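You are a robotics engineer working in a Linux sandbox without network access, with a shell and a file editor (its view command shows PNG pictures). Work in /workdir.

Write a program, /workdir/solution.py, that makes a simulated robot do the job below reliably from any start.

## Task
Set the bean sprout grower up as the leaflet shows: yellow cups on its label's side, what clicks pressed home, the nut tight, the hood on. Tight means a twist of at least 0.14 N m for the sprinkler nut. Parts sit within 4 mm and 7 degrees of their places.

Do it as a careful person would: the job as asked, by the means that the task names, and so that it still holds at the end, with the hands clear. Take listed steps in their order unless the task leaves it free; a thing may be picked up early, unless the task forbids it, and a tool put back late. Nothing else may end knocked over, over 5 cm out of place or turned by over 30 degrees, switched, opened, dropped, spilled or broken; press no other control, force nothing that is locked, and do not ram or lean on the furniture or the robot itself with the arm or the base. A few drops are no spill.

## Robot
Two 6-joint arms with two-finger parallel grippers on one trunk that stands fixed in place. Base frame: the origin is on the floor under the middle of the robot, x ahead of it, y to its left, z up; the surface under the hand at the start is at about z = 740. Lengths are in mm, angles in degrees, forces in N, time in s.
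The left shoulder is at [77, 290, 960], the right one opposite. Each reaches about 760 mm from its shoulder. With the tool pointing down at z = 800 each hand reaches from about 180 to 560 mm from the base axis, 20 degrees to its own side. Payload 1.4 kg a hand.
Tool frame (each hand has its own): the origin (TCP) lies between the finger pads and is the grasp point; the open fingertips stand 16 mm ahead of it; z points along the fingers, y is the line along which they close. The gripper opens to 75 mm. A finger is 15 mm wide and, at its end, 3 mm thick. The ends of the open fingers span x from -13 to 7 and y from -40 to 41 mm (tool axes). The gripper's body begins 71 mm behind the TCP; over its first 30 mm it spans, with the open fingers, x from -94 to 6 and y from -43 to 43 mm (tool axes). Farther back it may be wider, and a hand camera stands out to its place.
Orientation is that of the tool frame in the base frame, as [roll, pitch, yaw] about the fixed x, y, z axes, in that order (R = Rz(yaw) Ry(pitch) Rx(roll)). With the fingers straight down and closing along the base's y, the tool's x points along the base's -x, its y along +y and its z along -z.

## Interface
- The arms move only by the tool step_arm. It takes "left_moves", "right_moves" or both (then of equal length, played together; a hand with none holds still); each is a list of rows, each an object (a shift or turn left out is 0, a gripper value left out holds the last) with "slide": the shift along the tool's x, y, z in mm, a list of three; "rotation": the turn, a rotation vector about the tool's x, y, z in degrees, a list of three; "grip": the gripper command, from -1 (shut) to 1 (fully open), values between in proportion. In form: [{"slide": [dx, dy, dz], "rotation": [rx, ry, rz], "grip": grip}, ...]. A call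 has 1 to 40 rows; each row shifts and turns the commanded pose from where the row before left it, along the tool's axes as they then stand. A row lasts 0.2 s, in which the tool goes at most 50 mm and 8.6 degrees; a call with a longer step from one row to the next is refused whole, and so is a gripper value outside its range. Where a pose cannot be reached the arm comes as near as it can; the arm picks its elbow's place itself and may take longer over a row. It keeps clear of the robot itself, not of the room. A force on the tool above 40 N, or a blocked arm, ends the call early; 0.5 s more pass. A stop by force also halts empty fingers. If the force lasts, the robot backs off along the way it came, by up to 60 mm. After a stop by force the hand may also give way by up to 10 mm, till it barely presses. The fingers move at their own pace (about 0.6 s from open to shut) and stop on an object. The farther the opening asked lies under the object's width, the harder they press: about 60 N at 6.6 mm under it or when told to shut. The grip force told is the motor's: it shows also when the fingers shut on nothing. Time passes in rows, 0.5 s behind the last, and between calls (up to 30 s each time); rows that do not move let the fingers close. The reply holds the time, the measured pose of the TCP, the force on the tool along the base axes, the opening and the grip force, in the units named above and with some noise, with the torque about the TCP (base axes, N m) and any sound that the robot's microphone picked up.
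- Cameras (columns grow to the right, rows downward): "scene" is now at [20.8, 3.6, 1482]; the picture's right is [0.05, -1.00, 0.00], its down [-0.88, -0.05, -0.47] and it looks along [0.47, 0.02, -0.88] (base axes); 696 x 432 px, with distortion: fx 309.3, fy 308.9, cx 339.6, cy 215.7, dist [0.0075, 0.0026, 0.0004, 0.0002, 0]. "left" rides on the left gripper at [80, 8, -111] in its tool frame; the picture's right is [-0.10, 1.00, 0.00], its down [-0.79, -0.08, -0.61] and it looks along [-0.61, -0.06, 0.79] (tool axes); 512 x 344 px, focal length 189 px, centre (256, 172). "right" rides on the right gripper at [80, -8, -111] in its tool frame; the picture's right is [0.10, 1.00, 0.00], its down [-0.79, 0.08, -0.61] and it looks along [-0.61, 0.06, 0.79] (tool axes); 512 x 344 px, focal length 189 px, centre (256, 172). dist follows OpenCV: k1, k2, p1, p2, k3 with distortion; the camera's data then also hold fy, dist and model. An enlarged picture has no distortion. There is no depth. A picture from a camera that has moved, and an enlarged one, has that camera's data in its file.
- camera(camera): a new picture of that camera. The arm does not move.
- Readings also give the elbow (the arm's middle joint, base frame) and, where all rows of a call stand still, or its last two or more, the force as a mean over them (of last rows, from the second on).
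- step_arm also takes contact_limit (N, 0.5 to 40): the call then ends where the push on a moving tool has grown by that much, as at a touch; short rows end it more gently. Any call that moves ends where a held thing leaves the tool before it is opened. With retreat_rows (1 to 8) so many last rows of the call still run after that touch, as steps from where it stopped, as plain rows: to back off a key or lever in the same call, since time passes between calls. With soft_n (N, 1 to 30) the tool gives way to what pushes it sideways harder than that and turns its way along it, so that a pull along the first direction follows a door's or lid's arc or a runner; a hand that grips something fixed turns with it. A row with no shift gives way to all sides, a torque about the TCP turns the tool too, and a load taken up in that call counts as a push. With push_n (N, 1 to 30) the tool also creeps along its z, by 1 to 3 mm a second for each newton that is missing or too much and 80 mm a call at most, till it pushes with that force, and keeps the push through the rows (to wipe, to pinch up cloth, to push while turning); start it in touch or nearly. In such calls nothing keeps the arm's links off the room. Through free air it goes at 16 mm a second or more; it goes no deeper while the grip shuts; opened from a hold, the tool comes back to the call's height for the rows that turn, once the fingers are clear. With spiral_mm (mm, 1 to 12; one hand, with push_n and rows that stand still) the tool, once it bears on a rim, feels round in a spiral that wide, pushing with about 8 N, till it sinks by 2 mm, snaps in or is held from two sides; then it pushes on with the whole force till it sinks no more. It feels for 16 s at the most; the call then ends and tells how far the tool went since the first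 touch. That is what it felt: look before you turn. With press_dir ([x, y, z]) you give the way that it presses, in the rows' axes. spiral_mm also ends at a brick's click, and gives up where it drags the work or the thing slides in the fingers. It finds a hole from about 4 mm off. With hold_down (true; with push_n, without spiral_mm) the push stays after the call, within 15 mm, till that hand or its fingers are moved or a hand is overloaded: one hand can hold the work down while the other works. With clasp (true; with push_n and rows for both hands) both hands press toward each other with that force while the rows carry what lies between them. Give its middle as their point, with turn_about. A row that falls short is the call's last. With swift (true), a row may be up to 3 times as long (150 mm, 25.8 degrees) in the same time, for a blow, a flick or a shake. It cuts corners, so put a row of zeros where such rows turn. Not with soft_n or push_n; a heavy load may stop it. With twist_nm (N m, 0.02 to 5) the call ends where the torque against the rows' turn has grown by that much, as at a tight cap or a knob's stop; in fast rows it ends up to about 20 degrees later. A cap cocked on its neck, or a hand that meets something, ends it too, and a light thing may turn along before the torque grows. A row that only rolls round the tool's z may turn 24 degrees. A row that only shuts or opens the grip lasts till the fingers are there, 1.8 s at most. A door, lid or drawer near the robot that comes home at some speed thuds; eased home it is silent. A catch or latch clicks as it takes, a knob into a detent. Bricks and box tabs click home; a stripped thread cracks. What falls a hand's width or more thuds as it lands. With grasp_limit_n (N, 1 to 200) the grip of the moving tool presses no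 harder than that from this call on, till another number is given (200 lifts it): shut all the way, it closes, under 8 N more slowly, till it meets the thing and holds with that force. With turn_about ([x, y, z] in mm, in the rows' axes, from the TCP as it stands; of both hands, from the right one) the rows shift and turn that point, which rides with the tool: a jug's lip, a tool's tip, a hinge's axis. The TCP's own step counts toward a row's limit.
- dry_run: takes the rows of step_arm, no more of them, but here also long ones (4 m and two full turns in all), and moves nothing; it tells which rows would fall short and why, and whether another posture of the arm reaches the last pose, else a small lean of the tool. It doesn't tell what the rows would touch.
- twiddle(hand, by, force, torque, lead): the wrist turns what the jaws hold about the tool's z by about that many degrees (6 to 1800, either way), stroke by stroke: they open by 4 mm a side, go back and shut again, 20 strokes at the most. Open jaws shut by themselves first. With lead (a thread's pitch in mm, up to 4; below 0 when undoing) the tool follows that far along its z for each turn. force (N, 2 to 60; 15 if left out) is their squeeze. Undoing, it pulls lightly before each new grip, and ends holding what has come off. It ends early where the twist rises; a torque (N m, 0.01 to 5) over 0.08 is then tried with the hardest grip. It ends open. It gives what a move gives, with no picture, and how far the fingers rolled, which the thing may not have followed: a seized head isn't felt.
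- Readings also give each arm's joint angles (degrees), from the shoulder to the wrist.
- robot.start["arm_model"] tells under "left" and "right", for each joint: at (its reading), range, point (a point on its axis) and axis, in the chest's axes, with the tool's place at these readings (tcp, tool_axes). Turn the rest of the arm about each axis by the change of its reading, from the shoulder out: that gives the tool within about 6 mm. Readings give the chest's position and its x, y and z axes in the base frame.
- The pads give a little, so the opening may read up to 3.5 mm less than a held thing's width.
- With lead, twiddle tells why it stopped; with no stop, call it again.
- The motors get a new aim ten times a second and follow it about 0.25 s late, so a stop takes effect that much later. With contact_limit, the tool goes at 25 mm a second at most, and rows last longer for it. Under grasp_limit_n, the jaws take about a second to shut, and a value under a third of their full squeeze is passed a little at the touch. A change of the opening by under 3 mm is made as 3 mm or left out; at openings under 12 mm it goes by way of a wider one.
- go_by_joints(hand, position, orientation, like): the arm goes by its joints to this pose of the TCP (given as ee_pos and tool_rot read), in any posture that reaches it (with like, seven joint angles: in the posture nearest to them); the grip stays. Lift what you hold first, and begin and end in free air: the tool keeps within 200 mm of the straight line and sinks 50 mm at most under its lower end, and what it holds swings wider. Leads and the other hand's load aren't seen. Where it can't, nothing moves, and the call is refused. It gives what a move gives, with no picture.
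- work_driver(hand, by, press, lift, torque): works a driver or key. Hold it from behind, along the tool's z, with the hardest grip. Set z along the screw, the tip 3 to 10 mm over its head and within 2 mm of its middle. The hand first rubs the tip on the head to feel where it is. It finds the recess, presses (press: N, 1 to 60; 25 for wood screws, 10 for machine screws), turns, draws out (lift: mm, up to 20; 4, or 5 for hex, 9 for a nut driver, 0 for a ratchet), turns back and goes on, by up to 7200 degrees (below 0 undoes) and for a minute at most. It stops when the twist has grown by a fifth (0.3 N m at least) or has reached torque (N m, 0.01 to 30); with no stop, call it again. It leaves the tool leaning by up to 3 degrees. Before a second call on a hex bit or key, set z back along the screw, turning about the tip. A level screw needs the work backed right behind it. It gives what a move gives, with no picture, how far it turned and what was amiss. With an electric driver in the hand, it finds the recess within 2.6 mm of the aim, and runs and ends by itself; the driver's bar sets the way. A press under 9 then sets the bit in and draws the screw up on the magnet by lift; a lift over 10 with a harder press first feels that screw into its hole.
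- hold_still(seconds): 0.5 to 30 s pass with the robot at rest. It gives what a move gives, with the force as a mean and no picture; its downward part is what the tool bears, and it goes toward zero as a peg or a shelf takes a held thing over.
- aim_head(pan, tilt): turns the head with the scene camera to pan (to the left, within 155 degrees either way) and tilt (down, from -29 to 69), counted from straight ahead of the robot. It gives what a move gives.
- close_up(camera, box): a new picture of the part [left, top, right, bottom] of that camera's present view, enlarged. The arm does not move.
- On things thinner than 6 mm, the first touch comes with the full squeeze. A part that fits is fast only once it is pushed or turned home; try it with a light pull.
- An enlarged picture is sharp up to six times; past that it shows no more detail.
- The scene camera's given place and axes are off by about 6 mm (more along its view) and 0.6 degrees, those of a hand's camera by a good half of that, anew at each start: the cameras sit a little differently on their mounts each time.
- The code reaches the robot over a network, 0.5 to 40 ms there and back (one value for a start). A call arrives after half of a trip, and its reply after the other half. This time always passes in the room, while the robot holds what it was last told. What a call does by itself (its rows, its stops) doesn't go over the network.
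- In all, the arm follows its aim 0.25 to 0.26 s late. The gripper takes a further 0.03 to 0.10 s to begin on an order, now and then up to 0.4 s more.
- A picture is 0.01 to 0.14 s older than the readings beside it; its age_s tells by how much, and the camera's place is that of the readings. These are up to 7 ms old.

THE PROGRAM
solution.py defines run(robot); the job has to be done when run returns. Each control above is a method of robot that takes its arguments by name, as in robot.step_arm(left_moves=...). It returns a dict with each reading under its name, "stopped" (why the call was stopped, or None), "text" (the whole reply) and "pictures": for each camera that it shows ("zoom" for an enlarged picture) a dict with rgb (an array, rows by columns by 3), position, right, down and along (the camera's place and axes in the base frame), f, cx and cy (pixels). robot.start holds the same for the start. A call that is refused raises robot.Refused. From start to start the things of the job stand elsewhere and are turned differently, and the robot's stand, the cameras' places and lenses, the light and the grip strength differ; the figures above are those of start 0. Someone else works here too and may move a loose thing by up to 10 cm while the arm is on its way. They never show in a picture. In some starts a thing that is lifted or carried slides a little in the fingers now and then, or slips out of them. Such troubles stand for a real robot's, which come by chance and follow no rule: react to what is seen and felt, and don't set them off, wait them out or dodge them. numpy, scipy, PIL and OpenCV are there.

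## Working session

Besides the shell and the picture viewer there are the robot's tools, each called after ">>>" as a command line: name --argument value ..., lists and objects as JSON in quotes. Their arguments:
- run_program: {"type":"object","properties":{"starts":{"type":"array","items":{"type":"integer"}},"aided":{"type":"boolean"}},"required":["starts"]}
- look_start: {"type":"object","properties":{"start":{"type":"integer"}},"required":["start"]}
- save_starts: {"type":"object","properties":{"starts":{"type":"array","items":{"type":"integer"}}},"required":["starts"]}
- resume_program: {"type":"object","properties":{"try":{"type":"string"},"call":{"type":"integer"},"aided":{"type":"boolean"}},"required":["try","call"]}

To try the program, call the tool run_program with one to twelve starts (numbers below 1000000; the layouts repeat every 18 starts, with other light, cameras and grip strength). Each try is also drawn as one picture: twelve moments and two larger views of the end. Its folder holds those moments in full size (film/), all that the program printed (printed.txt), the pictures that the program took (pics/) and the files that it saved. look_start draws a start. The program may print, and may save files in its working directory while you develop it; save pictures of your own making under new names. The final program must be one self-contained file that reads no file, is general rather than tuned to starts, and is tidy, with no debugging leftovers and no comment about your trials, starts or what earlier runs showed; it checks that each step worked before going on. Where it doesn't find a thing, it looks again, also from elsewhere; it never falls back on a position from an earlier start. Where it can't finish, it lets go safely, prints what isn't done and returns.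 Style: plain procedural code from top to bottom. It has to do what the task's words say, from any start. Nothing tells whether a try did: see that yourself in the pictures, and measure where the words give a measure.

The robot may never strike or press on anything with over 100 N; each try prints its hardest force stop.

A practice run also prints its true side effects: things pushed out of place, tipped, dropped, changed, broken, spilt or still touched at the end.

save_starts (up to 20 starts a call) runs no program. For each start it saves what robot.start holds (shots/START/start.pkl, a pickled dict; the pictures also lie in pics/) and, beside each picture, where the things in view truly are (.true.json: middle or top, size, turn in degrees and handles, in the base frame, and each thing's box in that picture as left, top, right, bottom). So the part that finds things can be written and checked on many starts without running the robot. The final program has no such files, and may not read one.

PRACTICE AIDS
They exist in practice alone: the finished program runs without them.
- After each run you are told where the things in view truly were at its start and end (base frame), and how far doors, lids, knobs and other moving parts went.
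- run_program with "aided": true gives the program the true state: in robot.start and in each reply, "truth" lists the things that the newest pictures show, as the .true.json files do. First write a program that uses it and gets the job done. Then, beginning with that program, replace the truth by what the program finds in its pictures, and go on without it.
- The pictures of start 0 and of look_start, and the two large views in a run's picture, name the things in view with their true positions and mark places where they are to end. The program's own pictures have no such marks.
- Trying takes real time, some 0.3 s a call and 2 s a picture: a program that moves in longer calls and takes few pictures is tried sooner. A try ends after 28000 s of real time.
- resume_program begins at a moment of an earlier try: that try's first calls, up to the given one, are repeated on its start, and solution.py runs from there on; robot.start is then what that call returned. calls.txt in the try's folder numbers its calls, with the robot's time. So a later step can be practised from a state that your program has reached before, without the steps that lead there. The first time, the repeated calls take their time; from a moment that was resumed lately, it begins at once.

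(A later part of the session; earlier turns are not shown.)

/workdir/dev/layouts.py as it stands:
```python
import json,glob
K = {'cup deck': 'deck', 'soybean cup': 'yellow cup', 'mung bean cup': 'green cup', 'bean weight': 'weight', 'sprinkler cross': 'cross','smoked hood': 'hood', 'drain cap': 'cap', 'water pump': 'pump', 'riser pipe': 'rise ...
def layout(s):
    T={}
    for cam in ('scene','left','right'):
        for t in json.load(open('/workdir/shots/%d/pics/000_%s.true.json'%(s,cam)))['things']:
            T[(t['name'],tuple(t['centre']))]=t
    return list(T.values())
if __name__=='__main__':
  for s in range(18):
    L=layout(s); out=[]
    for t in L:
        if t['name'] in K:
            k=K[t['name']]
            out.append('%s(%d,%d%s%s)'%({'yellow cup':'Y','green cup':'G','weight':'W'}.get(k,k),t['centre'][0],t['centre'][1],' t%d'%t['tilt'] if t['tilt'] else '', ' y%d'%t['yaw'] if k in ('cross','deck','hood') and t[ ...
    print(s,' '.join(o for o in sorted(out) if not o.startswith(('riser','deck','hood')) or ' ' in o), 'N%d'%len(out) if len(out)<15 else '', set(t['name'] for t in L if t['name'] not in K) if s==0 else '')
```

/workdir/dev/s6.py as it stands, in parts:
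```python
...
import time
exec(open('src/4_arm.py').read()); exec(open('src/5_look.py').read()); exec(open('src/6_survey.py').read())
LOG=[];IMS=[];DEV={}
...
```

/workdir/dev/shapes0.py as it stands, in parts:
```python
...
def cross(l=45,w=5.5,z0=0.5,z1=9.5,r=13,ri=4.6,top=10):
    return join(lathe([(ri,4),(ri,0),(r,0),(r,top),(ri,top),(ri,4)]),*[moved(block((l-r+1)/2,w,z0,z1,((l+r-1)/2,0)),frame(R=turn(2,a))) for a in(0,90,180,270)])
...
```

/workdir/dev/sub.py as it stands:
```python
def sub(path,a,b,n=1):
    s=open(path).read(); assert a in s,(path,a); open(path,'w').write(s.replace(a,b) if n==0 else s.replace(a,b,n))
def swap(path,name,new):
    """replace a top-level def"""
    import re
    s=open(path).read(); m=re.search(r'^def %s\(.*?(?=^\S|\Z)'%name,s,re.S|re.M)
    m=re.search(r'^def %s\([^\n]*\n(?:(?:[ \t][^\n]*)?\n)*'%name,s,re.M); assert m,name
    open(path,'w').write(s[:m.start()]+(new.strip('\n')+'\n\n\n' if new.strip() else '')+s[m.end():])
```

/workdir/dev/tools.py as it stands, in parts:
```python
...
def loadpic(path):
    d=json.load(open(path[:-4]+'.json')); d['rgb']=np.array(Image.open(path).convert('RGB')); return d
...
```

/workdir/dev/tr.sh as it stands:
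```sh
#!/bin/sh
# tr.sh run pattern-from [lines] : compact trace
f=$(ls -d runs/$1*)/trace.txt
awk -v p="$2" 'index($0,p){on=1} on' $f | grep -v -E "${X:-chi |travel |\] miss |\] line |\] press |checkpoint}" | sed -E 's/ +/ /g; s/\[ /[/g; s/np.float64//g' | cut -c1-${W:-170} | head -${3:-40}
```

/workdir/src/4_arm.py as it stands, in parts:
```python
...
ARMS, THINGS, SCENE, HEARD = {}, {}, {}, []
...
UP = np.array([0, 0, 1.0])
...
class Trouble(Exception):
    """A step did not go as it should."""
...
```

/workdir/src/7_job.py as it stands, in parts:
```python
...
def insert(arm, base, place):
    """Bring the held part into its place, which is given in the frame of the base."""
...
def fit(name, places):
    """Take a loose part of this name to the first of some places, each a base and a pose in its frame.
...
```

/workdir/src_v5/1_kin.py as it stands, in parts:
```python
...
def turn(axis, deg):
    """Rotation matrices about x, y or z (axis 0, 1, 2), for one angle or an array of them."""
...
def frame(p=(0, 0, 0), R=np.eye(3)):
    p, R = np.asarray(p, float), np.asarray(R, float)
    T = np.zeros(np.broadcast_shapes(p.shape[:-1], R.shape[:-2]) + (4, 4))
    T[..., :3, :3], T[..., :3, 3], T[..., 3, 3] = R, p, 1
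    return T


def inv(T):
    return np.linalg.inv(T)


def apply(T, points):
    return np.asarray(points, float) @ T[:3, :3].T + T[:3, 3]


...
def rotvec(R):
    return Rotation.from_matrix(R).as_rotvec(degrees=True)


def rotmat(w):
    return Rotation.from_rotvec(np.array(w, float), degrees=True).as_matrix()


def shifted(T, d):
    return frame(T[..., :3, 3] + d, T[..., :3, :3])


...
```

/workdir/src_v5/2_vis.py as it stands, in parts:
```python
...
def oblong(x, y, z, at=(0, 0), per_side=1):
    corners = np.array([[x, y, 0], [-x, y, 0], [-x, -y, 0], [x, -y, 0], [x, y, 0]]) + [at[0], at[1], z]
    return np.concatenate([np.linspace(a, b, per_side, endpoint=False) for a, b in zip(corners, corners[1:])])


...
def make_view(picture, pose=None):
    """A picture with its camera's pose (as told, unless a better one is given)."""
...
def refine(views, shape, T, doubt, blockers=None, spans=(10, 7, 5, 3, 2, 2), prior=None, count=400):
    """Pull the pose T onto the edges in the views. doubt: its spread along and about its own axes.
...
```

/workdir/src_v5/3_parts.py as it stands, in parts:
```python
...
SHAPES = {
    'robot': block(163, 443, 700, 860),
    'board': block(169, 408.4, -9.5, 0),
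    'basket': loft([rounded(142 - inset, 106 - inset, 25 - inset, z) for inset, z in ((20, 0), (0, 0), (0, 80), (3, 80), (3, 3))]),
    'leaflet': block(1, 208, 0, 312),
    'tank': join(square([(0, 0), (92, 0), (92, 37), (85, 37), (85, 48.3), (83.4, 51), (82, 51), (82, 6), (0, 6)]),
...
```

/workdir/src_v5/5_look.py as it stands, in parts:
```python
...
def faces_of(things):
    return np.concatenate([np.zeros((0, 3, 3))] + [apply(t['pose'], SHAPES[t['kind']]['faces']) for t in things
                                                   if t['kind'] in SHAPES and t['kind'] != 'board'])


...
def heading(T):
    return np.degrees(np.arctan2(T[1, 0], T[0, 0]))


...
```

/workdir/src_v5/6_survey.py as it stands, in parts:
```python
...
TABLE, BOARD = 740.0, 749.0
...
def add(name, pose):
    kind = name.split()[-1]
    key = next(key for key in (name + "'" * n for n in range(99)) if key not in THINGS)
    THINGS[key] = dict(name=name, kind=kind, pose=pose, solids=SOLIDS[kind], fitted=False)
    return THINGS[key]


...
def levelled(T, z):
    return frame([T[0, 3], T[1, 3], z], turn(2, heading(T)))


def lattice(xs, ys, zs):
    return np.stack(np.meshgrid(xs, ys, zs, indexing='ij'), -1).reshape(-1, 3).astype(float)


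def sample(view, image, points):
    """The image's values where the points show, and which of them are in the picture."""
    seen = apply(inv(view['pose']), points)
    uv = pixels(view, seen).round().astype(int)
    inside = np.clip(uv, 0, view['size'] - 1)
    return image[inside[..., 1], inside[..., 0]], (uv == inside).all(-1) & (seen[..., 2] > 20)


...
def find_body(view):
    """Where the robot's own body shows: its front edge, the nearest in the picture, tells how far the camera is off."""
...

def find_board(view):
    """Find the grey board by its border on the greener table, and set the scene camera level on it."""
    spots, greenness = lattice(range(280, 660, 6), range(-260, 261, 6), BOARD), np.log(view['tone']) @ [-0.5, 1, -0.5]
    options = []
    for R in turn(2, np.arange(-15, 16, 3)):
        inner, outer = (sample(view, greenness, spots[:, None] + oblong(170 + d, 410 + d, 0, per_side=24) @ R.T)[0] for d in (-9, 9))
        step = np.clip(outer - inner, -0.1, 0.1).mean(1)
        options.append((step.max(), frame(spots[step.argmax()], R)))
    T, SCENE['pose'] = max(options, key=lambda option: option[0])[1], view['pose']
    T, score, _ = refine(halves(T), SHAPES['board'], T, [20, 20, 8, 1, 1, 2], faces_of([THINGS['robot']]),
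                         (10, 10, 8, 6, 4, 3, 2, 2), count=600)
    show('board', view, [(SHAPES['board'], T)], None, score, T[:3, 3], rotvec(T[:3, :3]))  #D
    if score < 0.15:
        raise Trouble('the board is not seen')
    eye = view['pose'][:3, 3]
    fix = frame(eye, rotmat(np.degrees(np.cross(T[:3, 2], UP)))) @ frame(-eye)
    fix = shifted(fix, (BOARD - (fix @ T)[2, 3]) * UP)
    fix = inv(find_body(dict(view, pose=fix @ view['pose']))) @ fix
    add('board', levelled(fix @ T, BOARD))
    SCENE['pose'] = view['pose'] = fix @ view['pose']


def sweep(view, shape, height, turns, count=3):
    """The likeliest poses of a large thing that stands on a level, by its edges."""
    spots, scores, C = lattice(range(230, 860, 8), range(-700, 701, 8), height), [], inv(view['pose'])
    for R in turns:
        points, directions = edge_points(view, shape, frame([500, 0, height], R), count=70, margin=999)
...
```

View /tmp/a.png

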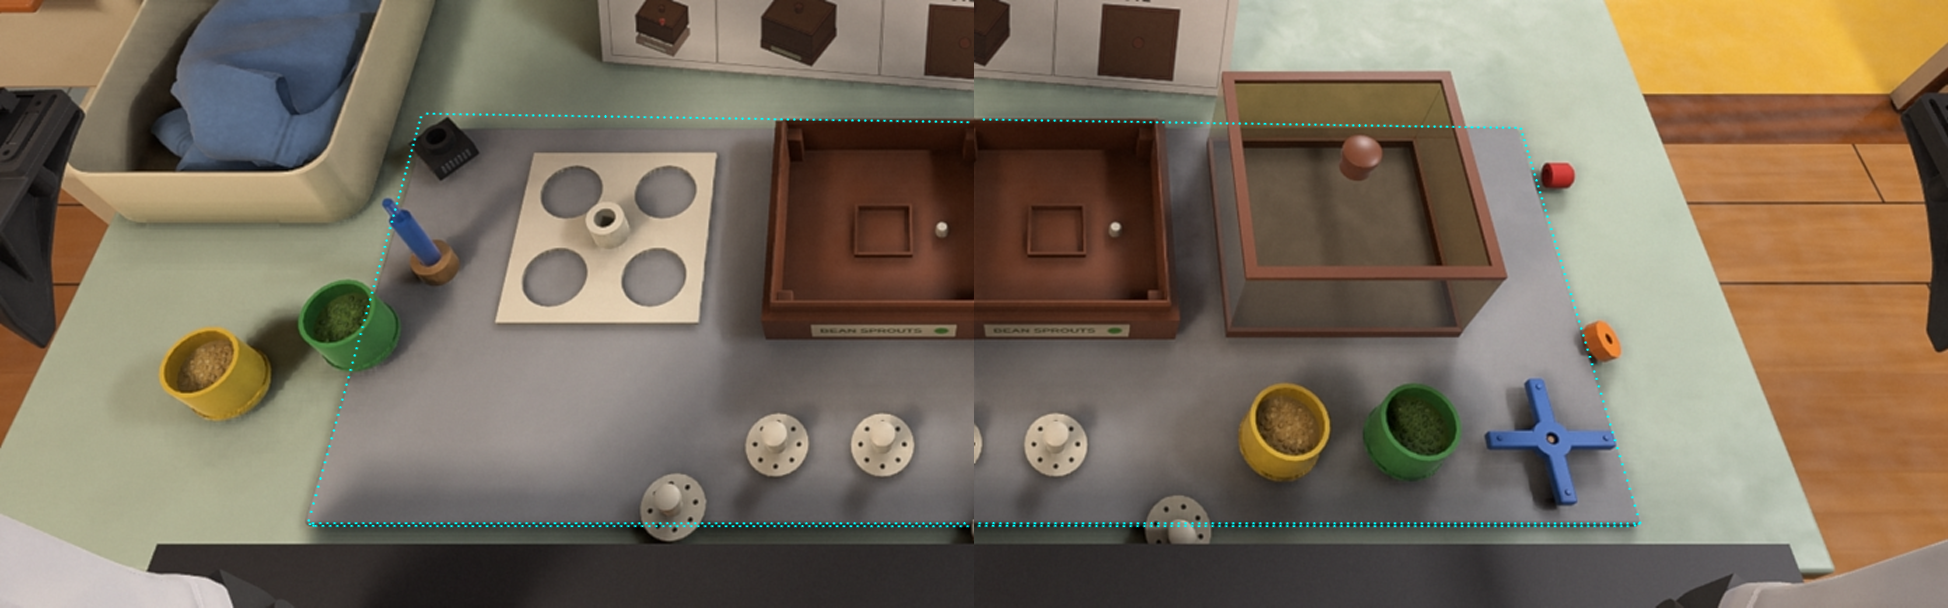

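```bash
cd /workdir; cat > dev/b3.py <<'E'
exec(open('/workdir/dev/env.py').read())
for f in ('4_arm','5_look','6_survey'): exec(open('/workdir/src/%s.py'%f).read())
sys.path.insert(0,'dev')
from layouts import layout
import time
def show(tag,view,items,b,score,*more): global LAST; LAST=(score,*more)
runs=sorted(glob.glob('runs/04[0147]_start*'))
part=int(sys.argv[1]); 
for run in runs[part::2]:
    n=int(run.split('start')[1])
    if len(sys.argv)>2 and str(n) not in sys.argv[2:]: continue
    L=layout(n%18); B=[t for t in L if t['name']=='riser pipe'][0]['centre']; B=np.array([B[0]-30,B[1]-362,749])
    v=make_view(loadpic([f for f in sorted(glob.glob(run+'/pics/*_scene.png')) if '000_' not in f][0]))
    Z=sorted(glob.glob(run+'/pics/*_zoom.png'))[:2]
    halves=lambda T:[make_view(loadpic(f),SCENE['pose']) for f in Z]
    THINGS.clear(); add('robot',frame()); t0=time.time()
    find_board(v); b=THINGS['board']['pose']
    print(n,'score %.2f'%LAST[0],LAST[1],LAST[2],'off',(b[:3,3]-B)[:2].round(1),'%.2f'%heading(b),'%.1fs'%(time.time()-t0),flush=True)
E
cat > /tmp/p.py <<'E'
exec(open('dev/sub.py').read())
swap('src/6_survey.py','find_board','''def find_board(view):
    """Find the grey board by its border on the greener table, and set the scene camera level on it."""
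    def border(view, points, outward, width):
        inner, outer = (sample(view, np.log(view['tone']) @ [-0.5, 1, -0.5], points + d * outward) for d in (-width, width))
        return (np.clip(outer[0] - inner[0], -0.1, 0.1) * inner[1]).mean(-1)

    spots, rim = lattice(range(280, 660, 6), range(-260, 261, 6), BOARD), oblong(169, 408.4, 0, per_side=24)
    outward, options = oblong(170, 409.4, 0, per_side=24) - rim, []
    for R in turn(2, np.arange(-15, 16, 3)):
        steps = border(view, spots[:, None] + rim @ R.T, outward @ R.T, 9)
        options.append((steps.max(), frame(spots[steps.argmax()], R)))
    T, SCENE['pose'] = max(options, key=lambda option: option[0])[1], view['pose']
    views, draws = halves(T), np.random.default_rng(0).normal(size=(12, 6)) * [5, 5, 6, 0.5, 0.5, 1]
    found = [refine(views, SHAPES['board'], T @ frame(d[:3], rotmat(d[3:])), [20, 20, 8, 0.6, 0.6, 2], faces_of([THINGS['robot']]),
                    (10, 8, 6, 4, 3, 2, 2), T) for d in draws]
    T, score, _ = max(found, key=lambda fit: fit[1] + 5 * sum(border(v, apply(fit[0], rim), outward @ fit[0][:3, :3].T, 4) for v in views))
    show('board', view, [(SHAPES['board'], T)], None, score, T[:3, 3], rotvec(T[:3, :3]))  #D
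    if score < 0.15:
        raise Trouble('the board is not seen')
    eye = view['pose'][:3, 3]
    fix = frame(eye, rotmat(np.degrees(np.cross(T[:3, 2], UP)))) @ frame(-eye)
    fix = shifted(fix, (BOARD - (fix @ T)[2, 3]) * UP)
    fix = inv(find_body(dict(view, pose=fix @ view['pose']))) @ fix
    add('board', levelled(fix @ T, BOARD))
    SCENE['pose'] = view['pose'] = fix @ view['pose']
''')
E
python3 /tmp/p.py; (python3 dev/b3.py 0 > /tmp/o0 & python3 dev/b3.py 1 > /tmp/o1; wait); sort -n /tmp/o0 /tmp/o1
```

```text
20 score 0.63 [365.04  42.17 751.38] [-0.05  0.03 -0.54] off [ 1.1 -3.5] 0.03 2.6s
21 score 0.65 [360.38   6.43 754.13] [-0.11  0.09 -0.01] off [0.9 7.9] 0.00 2.6s
22 score 0.67 [364.82 103.06 755.56] [-0.06  0.01  0.43] off [1.5 1. ] 0.01 2.6s
24 score 0.74 [521.06   4.68 739.59] [0.16 0.59 0.18] off [0.5 1. ] 0.00 2.6s
26 score 0.62 [362.34   0.38 752.89] [0.11 0.5  0.01] off [ 1.3 -1. ] -0.00 2.6s
28 score 0.75 [483.59   4.81 750.51] [ 0.27 -0.57  0.48] off [ 0.5 -2.9] -0.03 2.7s
30 score 0.73 [422.97 -49.95 748.53] [ 0.09 -0.22  0.01] off [ 0.3 -1.5] -0.04 2.7s
31 score 0.66 [369.52   9.31 758.06] [-0.33  0.   -0.31] off [ 1.6 15.6] 0.01 2.6s
32 score 0.73 [421.38 -50.46 755.02] [ 0.3  -0.79  0.34] off [ 0.1 -6.6] 0.03 2.7s
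33 score 0.73 [473.55 -48.4  746.53] [-0.41 -0.07  1.35] off [ 0.5 -4.4] -0.01 2.8s
34 score 0.72 [467.89  39.59 743.74] [-0.5  -0.1   0.69] off [ 0.3 -9.2] 0.03 2.7s
35 score 0.70 [466.92  54.28 741.27] [-0.09  0.09  0.98] off [ 0.5 -2.4] 0.03 3.0s
37 score 0.68 [365.73 -12.75 744.25] [-0.55  0.13 -0.01] off [ 1.2 -5.5] -0.00 2.6s
39 score 0.66 [366.25  -1.22 752.78] [ 0.28 -0.24 -0.09] off [ 0.8 -4.2] 0.01 2.7s
41 score 0.72 [427.53   6.28 746.16] [ 0.33 -0.44  0.46] off [ 0.  -1.4] -0.01 2.7s
42 score 0.71 [531.42  -3.08 754.24] [-0.08 -0.34 -0.2 ] off [0.5 0.1] 0.04 2.6s
43 score 0.71 [433.39 -44.69 745.54] [ 0.04 -0.5   0.36] off [0.2 2. ] -0.01 2.6s
44 score 0.63 [365.67  -7.51 745.38] [-0.36  0.33  0.28] off [ 0.8 -4.6] -0.00 2.6s
46 score 0.74 [471.06  -7.11 745.04] [-0.08 -0.05  0.19] off [ 0.4 -7.5] 0.01 2.7s
47 score 0.74 [466.17  -2.2  756.36] [ 0.02 -0.28  0.17] off [ 0.4 -3.6] 0.03 2.7s
48 score 0.68 [421.63 -43.75 747.8 ] [0.37 0.05 0.38] off [ 0.2 -1.5] -0.02 2.7s
51 score 0.70 [456.69 -50.97 748.23] [0.23 0.2  0.57] off [ 0.2 -8.6] 0.00 2.7s
52 score 0.71 [463.12  52.72 743.7 ] [0.16 0.19 0.23] off [ 0.6 -1.1] 0.03 2.6s
53 score 0.67 [466.62  44.62 745.43] [-0.11  0.09 -0.16] off [ 0.4 -2.4] 0.03 2.5s
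54 score 0.71 [408.24   0.93 748.06] [ 0.32  0.41 -0.02] off [-0.2 -3. ] 0.01 2.7s
56 score 0.63 [370.76  39.6  746.08] [-0.2  -0.01 -1.15] off [ 1.4 -0.2] 0.02 2.6s
57 score 0.72 [364.95   1.93 754.03] [ 0.01 -0.12 -0.23] off [1.  3.4] 0.01 2.6s
60 score 0.71 [520.7   -1.87 743.79] [0.31 0.14 0.41] off [ 0.6 -9.2] 0.05 2.8s
62 score 0.61 [370.47   1.66 756.18] [ 0.33 -0.1   0.  ] off [ 1.1 -2.5] 0.01 2.6s
63 score 0.69 [370.   -99.4  751.21] [ 0.15 -0.08  0.12] off [ 1.1 -2.2] 0.00 2.8s
64 score 0.72 [458.72  -3.34 745.16] [-0.17  0.59  0.22] off [ 0.3 -2.9] 0.01 2.7s
66 score 0.70 [421.58 -51.5  758.17] [ 0.13 -0.4  -0.42] off [-0.  -0.3] -0.03 2.6s
67 score 0.69 [371.35  -7.92 756.14] [-0.78  0.13  0.22] off [1.9 0.6] -0.01 2.5s
69 score 0.73 [460.28 -53.91 758.4 ] [0.02 0.   0.24] off [ 0.5 -6.3] -0.02 2.4s
70 score 0.69 [474.59  48.67 739.79] [-0.16  0.02 -0.15] off [0.1 2.3] 0.04 2.4s
71 score 0.70 [455.18  52.38 752.35] [0.17 0.02 0.06] off [ 0.5 -0.4] -0.01 2.5s
73 score 0.72 [370.88  -1.1  756.36] [-0.17 -0.22 -0.2 ] off [1.3 2.3] -0.01 2.5s
74 score 0.62 [362.14  55.84 746.41] [0.46 0.46 0.23] off [ 1.1 -1.9] -0.04 2.4s
75 score 0.57 [367.97  -3.78 745.7 ] [-0.08  0.73 -0.  ] off [ 1.7 -2.9] -0.02 2.5s
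76 score 0.65 [369.39  96.2  755.48] [-0.56 -0.42  0.86] off [ 1.4 -2.3] -0.00 2.5s
77 score 0.66 [412.8  -13.36 754.88] [-0.06  0.31 -0.19] off [ -1.9 -11.2] 0.00 2.5s
78 score 0.69 [511.23  -1.51 747.44] [-0.06  0.84  0.25] off [ 0.4 -2.6] 0.04 2.5s
79 score 0.65 [409.5  -57.31 739.18] [ 0.14  0.58 -0.18] off [ 0.3 -7.7] 0.02 2.5s
81 score 0.66 [ 375.6 -113.4  750.5] [-0.1  -0.45  0.16] off [  1.1 -13.2] 0.01 2.6s
83 score 0.75 [472.52   3.7  739.35] [ 0.17 -0.29  0.05] off [0.3 1.4] 0.03 2.5s
86 score 0.77 [417.66 -58.46 744.11] [-0.11 -0.48 -0.18] off [ 0.  -5.6] 0.01 2.5s
87 score 0.70 [473.86 -53.08 742.36] [0.13 0.13 0.05] off [ 0.2 -5.1] -0.01 2.6s
93 score 0.68 [367.53   7.09 744.9 ] [ 0.52 -0.15  0.29] off [ 1.  -1.6] -0.01 2.5s
```

```bash
cd /workdir; W=190 dev/tr.sh 047_start76 "===== hood" 44; echo; grep -n "TROUBLE" runs/047_start77/trace.txt | head -3
```

```text
[711 1179s] ===== hood
[711 1179s] grip left hood lean 35 yaw 320 320 cost 56 25 24
[711 1179s] grip right hood lean 45 yaw 40 40 cost 71 25 25
[711 1179s] plan left hood cost 56 lean 35 [441.08 -165.32 749.26]
[713 1184s] v302 sight 0.81 [-5.88 2.65 0.26] [-0.05 0.67 0.99] [4.32 4.07 3.11 1.09 1.09 2.06]
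[715 1186s] v303 near 0.79 [2.59 2.21 0.09] [1.05 -3.25 -6.62]
[719 1191s] width 26.9
[721 1193s] v304 load 0.80 [-0.1 0.1 -0.44] [-0.29 -0.12 0.02] [0.17 0.11 0.23 0.13 0.18 0.11] 26.9 51.1
[723 1197s] v305 scenetank 0.43 [0.25 -0.82 0.18] [-0.01 -0. 0.12]
[724 1197s] v306 scenehood 0.78 [-10.18 5.17 5.81] [-11.92 6.24 168.67] [-2.47 -1.29 -0.79]
[727 1202s] v307 scenetank 0.38 [-0.06 -1.12 1.16] [-0.01 0. 0.28]
[727 1202s] v308 scenehood 0.74 [4.5 -3.93 1.34] [3.45 -4.19 61.77] [-0.14 0.28 0.2 ]
[727 1202s] misfit ((4.495739763058197), (26.434358184645962))
[729 1204s] v309 scenetank 0.41 [0.18 -0.59 0.36] [0. 0. 0.28]
[729 1204s] v310 scenehood 0.75 [-1.83 -2.15 -1.06] [-0.29 -1.81 59.4 ] [-0.02 0.23 0.19]
[729 1204s] misfit ((2.108325540542012), (23.79701265689907))
[731 1206s] v311 scenetank 0.39 [0.34 -0.65 0.14] [-0.01 0. 0.2 ]
[731 1206s] v312 scenehood 0.74 [0.17 0.72 0.24] [-0.25 -1.38 59.63] [-0.02 0.16 0.29]
[731 1206s] misfit ((1.8335306867419234), (23.911579461426566))
[732 1208s] down [9.37 -7.93 16.59] [-2. -1.61 -0.11] F [-1.2, 2.6, 8.7] w 26.9
[733 1225s] REPLY step_arm None ['the left tool went since the first touch=[0.5, 0.2, -0.7]']
[734 1226s] felt [17.44 -12.21 17.43] [-3.56 -5.42 -0.25] F [-1.2, 1.3, -1.2] w 26.9
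[739 1231s] v313 scenetank 0.37 [-0.19 -0.81 1.72] [0. -0.01 0.42]
[739 1231s] v314 scenehood 0.43 [-0.45 3.19 0.82] [16.7 -8. 53.38] [-2.57 -2.59 0.13]
[739 1231s] misfit ((16.91282369085502), (25.494251750588436))
[741 1233s] v315 scenetank 0.39 [0.71 -1.04 0.02] [-0. 0.01 0.18]
[741 1233s] v316 scenehood 0.53 [-3.41 0.86 -1.16] [4.34 -4.65 62.88] [-1.01 -0.48 -0.19]
[741 1233s] misfit ((4.954691033614637), (29.212818182628045))
[743 1235s] v317 scenetank 0.42 [0.77 -0.97 -0.21] [-0.01 0.01 0.17]
[743 1235s] v318 scenehood 0.63 [-6.28 -0.52 -1.87] [-3.75 -4.05 60.11] [-0.38 2.16 -0.08]
[743 1235s] misfit ((4.189483690939198), (28.086188491319465))
[745 1236s] v319 scenetank 0.42 [0.63 -0.56 0.07] [-0.01 -0. 0.25]
[745 1236s] v320 scenehood 0.70 [-0.15 0.14 2.7 ] [-5.82 -1.57 61.1 ] [0.96 -0.09 0.31]
[745 1236s] misfit ((6.304249118945975), (26.755612694011273))
[747 1238s] v321 scenetank 0.38 [0.91 -0.36 0.04] [-0. -0.01 0.58]
[747 1238s] v322 scenehood 0.76 [-0.68 -1.03 0.8 ] [-3.87 -1.03 58.46] [0.32 0.25 -0.63]
[747 1238s] misfit ((4.860713306816578), (23.35783001415462))
[749 1239s] v323 scenetank 0.39 [0.24 -0.71 0.18] [-0. 0. 0.01]
[749 1239s] v324 scenehood 0.76 [0.55 0.27 0.53] [-2.36 -1.5 58.79] [-0.17 0.49 0.42]
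[749 1239s] misfit ((3.0207496339626942), (23.81984446092626))
[750 1242s] down [-3.74 -0.33 12.6 ] [-0.66 0.5 0.12] F [-5.0, 3.4, 10.5] w 26.9
[751 1259s] REPLY step_arm None ['the left tool went since the first touch=[-2.7, 2.7, -5.4]']
[752 1260s] felt [-3.01 0.45 8.26] [-1.71 -1.21 -0.82] F [-2.3, -0.1, -2.0] w 26.9
[757 1265s] v325 scenetank 0.38 [1.97 -0.06 -0.4 ] [-0.03 -0.01 0.36]

234:[183 262s] TROUBLE the left arm was stopped: stopped in row 14 (left hand): the held thing left the tool; the commanded pose is now the measured one
316:[268 400s] TROUBLE no green cup is found
338:[296 451s] TROUBLE no green cup is found
```

```bash
cd /workdir; W=200 X="chi |\] line |\] press |checkpoint" dev/tr.sh 047_start77 "===== far left cup" 24;  W=200 dev/tr.sh 047_start77 "===== far right cup" 24
```

```text
[170 238s] ===== far left cup
[170 238s] grip left green cup lean 35 yaw 130 280 cost 69 28 35
[170 238s] grip left green cup lean 40 yaw 0 275 cost 89 43 34
[170 238s] grip right green cup lean 30 yaw 105 35 cost 54 27 25
[170 238s] grip left green cup lean 35 yaw 130 330 cost 76 28 42
[170 238s] grip left green cup lean 35 yaw 5 330 cost 104 56 42
[170 238s] grip right green cup lean 25 yaw 105 345 cost 54 26 28
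[170 238s] plan left green cup cost 69 lean 35 [287.23 451.7 739.8 ]
[170 238s] travel left [272.52 427.74 821.09] len 484 lack 0.0
[172 245s] v084 sight 0.81 [-11.27 -1.58 -2.95] [-0.82 0.81 -2.52] [3.79 5.02 2.86 1.12 1.07 2.05]
[173 248s] miss [2.5 0.7 2.24]
[174 248s] v085 near 0.79 [1.21 -0.03 1.41] [3.52 2.36 -2.97]
[175 249s] miss [-2.97 -0.64 0.82]
[176 250s] miss [-8.78 -3.77 -1.79]
[177 252s] miss [-2.65 -1.1 -0.17]
[178 253s] miss [-2.07 -0.98 0.06]
[179 255s] width 52.5
[181 256s] v086 load 0.76 [-0.24 0.14 0.84] [0.09 0.18 -0.12] [0.09 0.11 0.16 1.01 0.14 1.4 ] 52.5 16.3
[181 256s] travel left [517.01 43.59 865.3 ] len 532 lack 0.0
[182 261s] LAG [2.92 21.98 103.87 30.5 -5.16 -15.84] [-23.29 52.84 59.31 52.02 -26.95 -50.95] ['t: 261.0', 'stopped in row 14 (left hand): the held thing left the tool; the commanded pose is now the m
[182 261s] REPLY step_arm stopped in row 14 (left hand): the held thing left the tool; the commanded pose is now the measured one []
[183 262s] TROUBLE the left arm was stopped: stopped in row 14 (left hand): the held thing left the tool; the commanded pose is now the measured one
[183 262s] ===== far left cup
[184 263s] travel left [230. 480. 1020.] len 329 lack 0.0
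[240 345s] ===== far right cup
[247 356s] v109 retank 0.46 [0.07 0.05 -0.09] -0.0310343553563922
[250 356s] v110 cup 0.27 [380.74 423.48 746.21] tilt 10 depth 3.7 raw 0.27 sup 0.19 col 0.86
[250 356s] search ['green cup'] left [350. 330. 950.] 135.8906264162041 49.06999999999999 255.89999999999998
[254 365s] v111 cup 0.40 [364.06 407.47 768.68] tilt 75 depth 12.0 raw 0.40 sup 0.40 col 0.78
[254 365s] search ['green cup'] right [430. -220. 950.] -117.80793253056972 27.15 207.8114
[259 375s] v112 cup 0.00 [365.08 405.15 748.76] tilt 0 depth -2.5 raw 0.00 sup 0.00 col 0.00
[260 375s] v113 cup 0.00 [375.43 483.24 739.74] tilt 0 depth 6.5 raw 0.00 sup 0.00 col 0.00
[260 375s] search ['green cup'] right [430. -220. 950.] 142.1920674694303 15.3498 181.2044
[262 385s] search ['green cup'] right [270. 0. 950.] -74.97534804544182 9.767999999999999 166.161596
[264 391s] search ['green cup'] right [350. -110. 950.] -96.76399614866817 6.580452 156.58895599999997
[266 393s] search ['green cup'] right [350. -440. 950.] 104.19916566979707 5.914199999999998 150.14011304
[268 400s] stock missing ['green cup'] tank [480, 1, 774] 0; hood [480, -220, 814] 0; deck [479, 1, 804] 0; yellow cup [306, -158, 777] 0; yellow cup' [440, 468, 767] 0; cross [310, -355, 754] 0; rise
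[268 400s] TROUBLE no green cup is found
[268 400s] ===== far right cup
[275 407s] v114 retank 0.46 [0.01 0.01 -0.1 ] 0.022463120536277963
[278 407s] v115 cup 0.29 [388.79 431.71 739.95] tilt 0 depth -0.7 raw 0.29 sup 0.20 col 0.79
[278 407s] search ['green cup'] left [350. 330. 950.] 135.8906264162041 49.06999999999999 255.89999999999998
[282 416s] v116 cup 0.38 [364.27 407.89 768.29] tilt 74 depth 11.5 raw 0.38 sup 0.37 col 0.78
[282 416s] search ['green cup'] right [430. -220. 950.] -117.80793253056972 27.15 207.8114
[287 426s] v117 cup 0.00 [363.49 405.66 748.77] tilt 0 depth -2.5 raw 0.00 sup 0.00 col 0.00
[288 426s] v118 cup 0.00 [371.05 488.4 739.75] tilt 0 depth 6.5 raw 0.00 sup 0.00 col 0.00
[288 426s] search ['green cup'] right [430. -220. 950.] 142.1920674694303 15.3498 181.2044
[290 436s] search ['green cup'] right [270. 0. 950.] -74.97534804544182 9.767999999999999 166.161596
```

```bash
cd /workdir && wc -l src/*.py && cat build.sh && cat dev/hooks.py && ls runs | tail -15
```

```text
   121 src/1_kin.py
   248 src/2_vis.py
   123 src/3_parts.py
   299 src/4_arm.py
   145 src/5_look.py
   368 src/6_survey.py
   689 src/7_job.py
  1993 total
#!/bin/sh
# usage: build.sh [extra python appended]
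cd /workdir
cat src/1_kin.py src/2_vis.py src/3_parts.py src/4_arm.py src/5_look.py src/6_survey.py src/7_job.py dev/hooks.py > solution.py
echo "STOP = ${STOP:-99}" >> solution.py
for f in "$@"; do cat $f >> solution.py; done
python3 -c "import solution"
if [ -n "$STATE" ]; then echo "STATE = '$(base64 -w0 $STATE)'" >> solution.py; fi

# ================================================================ development hooks
import pickle, time
np.set_printoptions(precision=2, suppress=True, linewidth=200)
DEV = dict(n=0, calls=0, t=0, fits=[])
def note(*a):
    with open('trace.txt', 'a') as f: print('[%d %.0fs]' % (DEV['calls'], DEV['t']), *a, file=f)
def begin_log(robot):
    for name in ('step_arm', 'go_by_joints', 'close_up', 'camera', 'aim_head', 'hold_still', 'twiddle'):
        def wrap(f):
            def g(**k):
                DEV['calls'] += 1
                r = f(**k)
                if 'truth' in r: DEV['truth'] = r['truth']
                return r
            return g
        setattr(robot, name, wrap(getattr(robot, name)))
def log_reply(arm, control, reply):
    DEV['t'] = reply['t']; DEV['reply'] = reply
    if reply['t'] > LIMIT: raise TimeUp()
    extra = [l for l in reply['text'].split('\n') if l.split(':')[0] not in reply and 'joints allow' not in l and l.strip()]
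    if np.abs(arm['q'] - arm['aim']).max() > 8 and control == 'step_arm':
        note('LAG', arm['q'], arm['aim'], [l for l in reply['text'].split('\n') if not l.startswith(('left', 'right', 'chest', 'head'))], reply[arm['hand'] + '_wrist_force'])
    known = ('t', 'stopped', 'text', 'pictures', 'truth', 'chest position', 'chest axes', 'head pan, tilt')
    extra += ['%s=%s' % kv for kv in reply.items() if kv[0] not in known and not kv[0].startswith(('left', 'right'))]
    extra = [e for e in extra if not e.startswith(('stops so far', 'stopped in'))]
    if reply['stopped'] or extra: note('REPLY', control, reply['stopped'], extra)
def where(arm, seat, tag):
    D = inv(seat) @ tool(arm) @ inv(arm['grip']); r = DEV['reply']; h = arm['hand']
    note(tag, D[:3, 3], rotvec(D[:3, :3]), 'F', r[h + '_wrist_force'], 'w', arm['width'])
def show(tag, view, items, blockers, score, *more):
    DEV['n'] += 1
    im = np.ascontiguousarray((255 * (view['rgb'] / 255.) ** 0.7).astype(np.uint8)[..., ::-1])
    for shape, T in items:
        p, _ = edge_points(view, shape, T, blockers, 250)
        for u in pixels(view, apply(inv(view['pose']) @ T, p)):
            cv2.circle(im, tuple(np.round(u * 16).astype(int).tolist()), 8, (255, 255, 0), -1, cv2.LINE_AA, 4)
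    cv2.imwrite('v%03d_%s.jpg' % (DEV['n'], tag), im)
    note('v%03d' % DEV['n'], tag, '%.2f' % score, *more)
    with open('fits.pkl', 'ab') as f:
        pickle.dump(dict(n=DEV['n'], tag=tag, call=DEV['calls'], pose=view['pose'], T=items[0][1], score=score,
                         things={k: (t['kind'], t['pose'], t['fitted']) for k, t in THINGS.items()},
                         arms={h: dict(tool=tool(a), width=a['width'], q=a['q'], held=a['held'] and a['held']['name']) for h, a in ARMS.items()},
                         f=view['f'], centre=view['centre']), f)
def checkpoint(name, done):
    state = dict(calls=DEV['calls'], things=THINGS, done=done, heard=HEARD, scene={k: v if k != 'lens' else dict({a: v[a] for a in ('f', 'size', 'centre', 'pose', 'grey')}, tone=v['tone'].clip(0, 255).astype(np.uint8)) for k, v in SCENE.items() if k != 'robot'},
                 arms={h: {k: (v if k != 'lens' else {a: v[a] for a in ('f', 'size', 'centre')}) for k, v in a.items() if k != 'robot'} for h, a in ARMS.items()})
    pickle.dump(state, open('state_%04d_%s.pkl' % (DEV['calls'], name.replace(' ', '_')), 'wb'))
    note('checkpoint', name)
STATE = None
def resume(robot, done):
    if STATE is None: return False
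    import base64
    s = pickle.loads(base64.b64decode(STATE)); THINGS.update(s['things']); SCENE.update(s['scene']); SCENE['robot'] = robot; done.update(s['done']); SCENE['lens']['tone'] = np.float32(SCENE['lens']['tone']); DEV['calls'] = s['calls']
    for h, a in s['arms'].items(): ARMS[h] = dict(dict(shut=False), **a, robot=robot)
    if 'robot' not in THINGS: THINGS['robot'] = dict(name='robot', kind='robot', pose=frame(), fitted=False)
    for t in THINGS.values(): t['solids'] = SOLIDS.get(t['kind'], t.get('solids'))
    return True
def truth_nut(thread, gap, skew):
    d = {t['name'][-5:]: t['yaw'] for t in DEV.get('truth', []) if any(k in t['name'] for k in ('nut', 'cross', 'tank', 'riser'))}
    note('thread %.2f gap %.2f skew %.1f' % (thread, gap, skew), d, 'rel', (d.get('r nut', 0) - d.get(' pipe', 0) + 180) % 360 - 180)

NAMES = {'cup deck': 'deck', 'soybean cup': 'yellow cup', 'mung bean cup': 'green cup', 'bean weight': 'weight', 'sprinkler cross': 'cross','smoked hood': 'hood', 'drain cap': 'cap', 'water pump': 'pump', 'riser pipe': 'riser', 'sprinkler nut': 'nut'}
def report(robot):
    note('stock', 'missing', missing(), '; '.join('%s %s %.0f' % (k, centre(t).round().astype(int).tolist(), tilt(t['pose'])) for k, t in THINGS.items() if t['name'] in KIT))
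_new_arm = new_arm
def new_arm(robot, hand):
    return _new_arm(robot, hand) if STATE is None else None

def log_lag(arm, way):
    if arm['astray'] or not way[1:4].any(): return
    unit_wind = wind_up(arm, arm['q'], apply(tool(arm), PADS), 1)
    with open('lag.txt', 'a') as f:
        print(arm['hand'], arm['held']['kind'] if arm['held'] else 'none', *np.r_[way, arm['aim'] - arm['q'], unit_wind, arm['band'], arm['q']].round(3), file=f)
def seen_bias(arm, base, place):
    kind = arm['held']['kind']
    if kind not in ('riser', 'cross', 'nut', 'cap', 'pump'): return
    seat = look_at_work(arm, base) @ place
    P = arm['held']['pose']
    eye = (tool(arm) @ arm['mount'])[:3, 3]
    for z in (0, PARTS[kind]['entry']):
        foot = apply(P, [0, 0, z]); off = foot - apply(seat, [0, 0, z]); along = unit((foot - eye) * [1, 1, 0])
        note('SEEN', kind, 'z%.0f along %.2f across %.2f up %.2f' % (z, off @ along, off @ np.cross(UP, along), off[2]), 'tilt', rotvec((inv(seat) @ P)[:3, :3]))
def true_lean():
    return [(t['name'], t['centre'], t['tilt']) for t in DEV.get('truth', []) if t['name'] in ('riser pipe', 'sprinkler nut')]
def probe(arm):
    return False

LIMIT = 1800
class TimeUp(Exception): pass
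_run = run
def run(robot):
    try: _run(robot)
    except TimeUp: print('dev time limit')
044_start70
044_start71
046_start63
047_start73
047_start74
047_start75
047_start76
047_start77
047_start78
047_start79
047_start81
047_start83
047_start86
047_start87
047_start93
```

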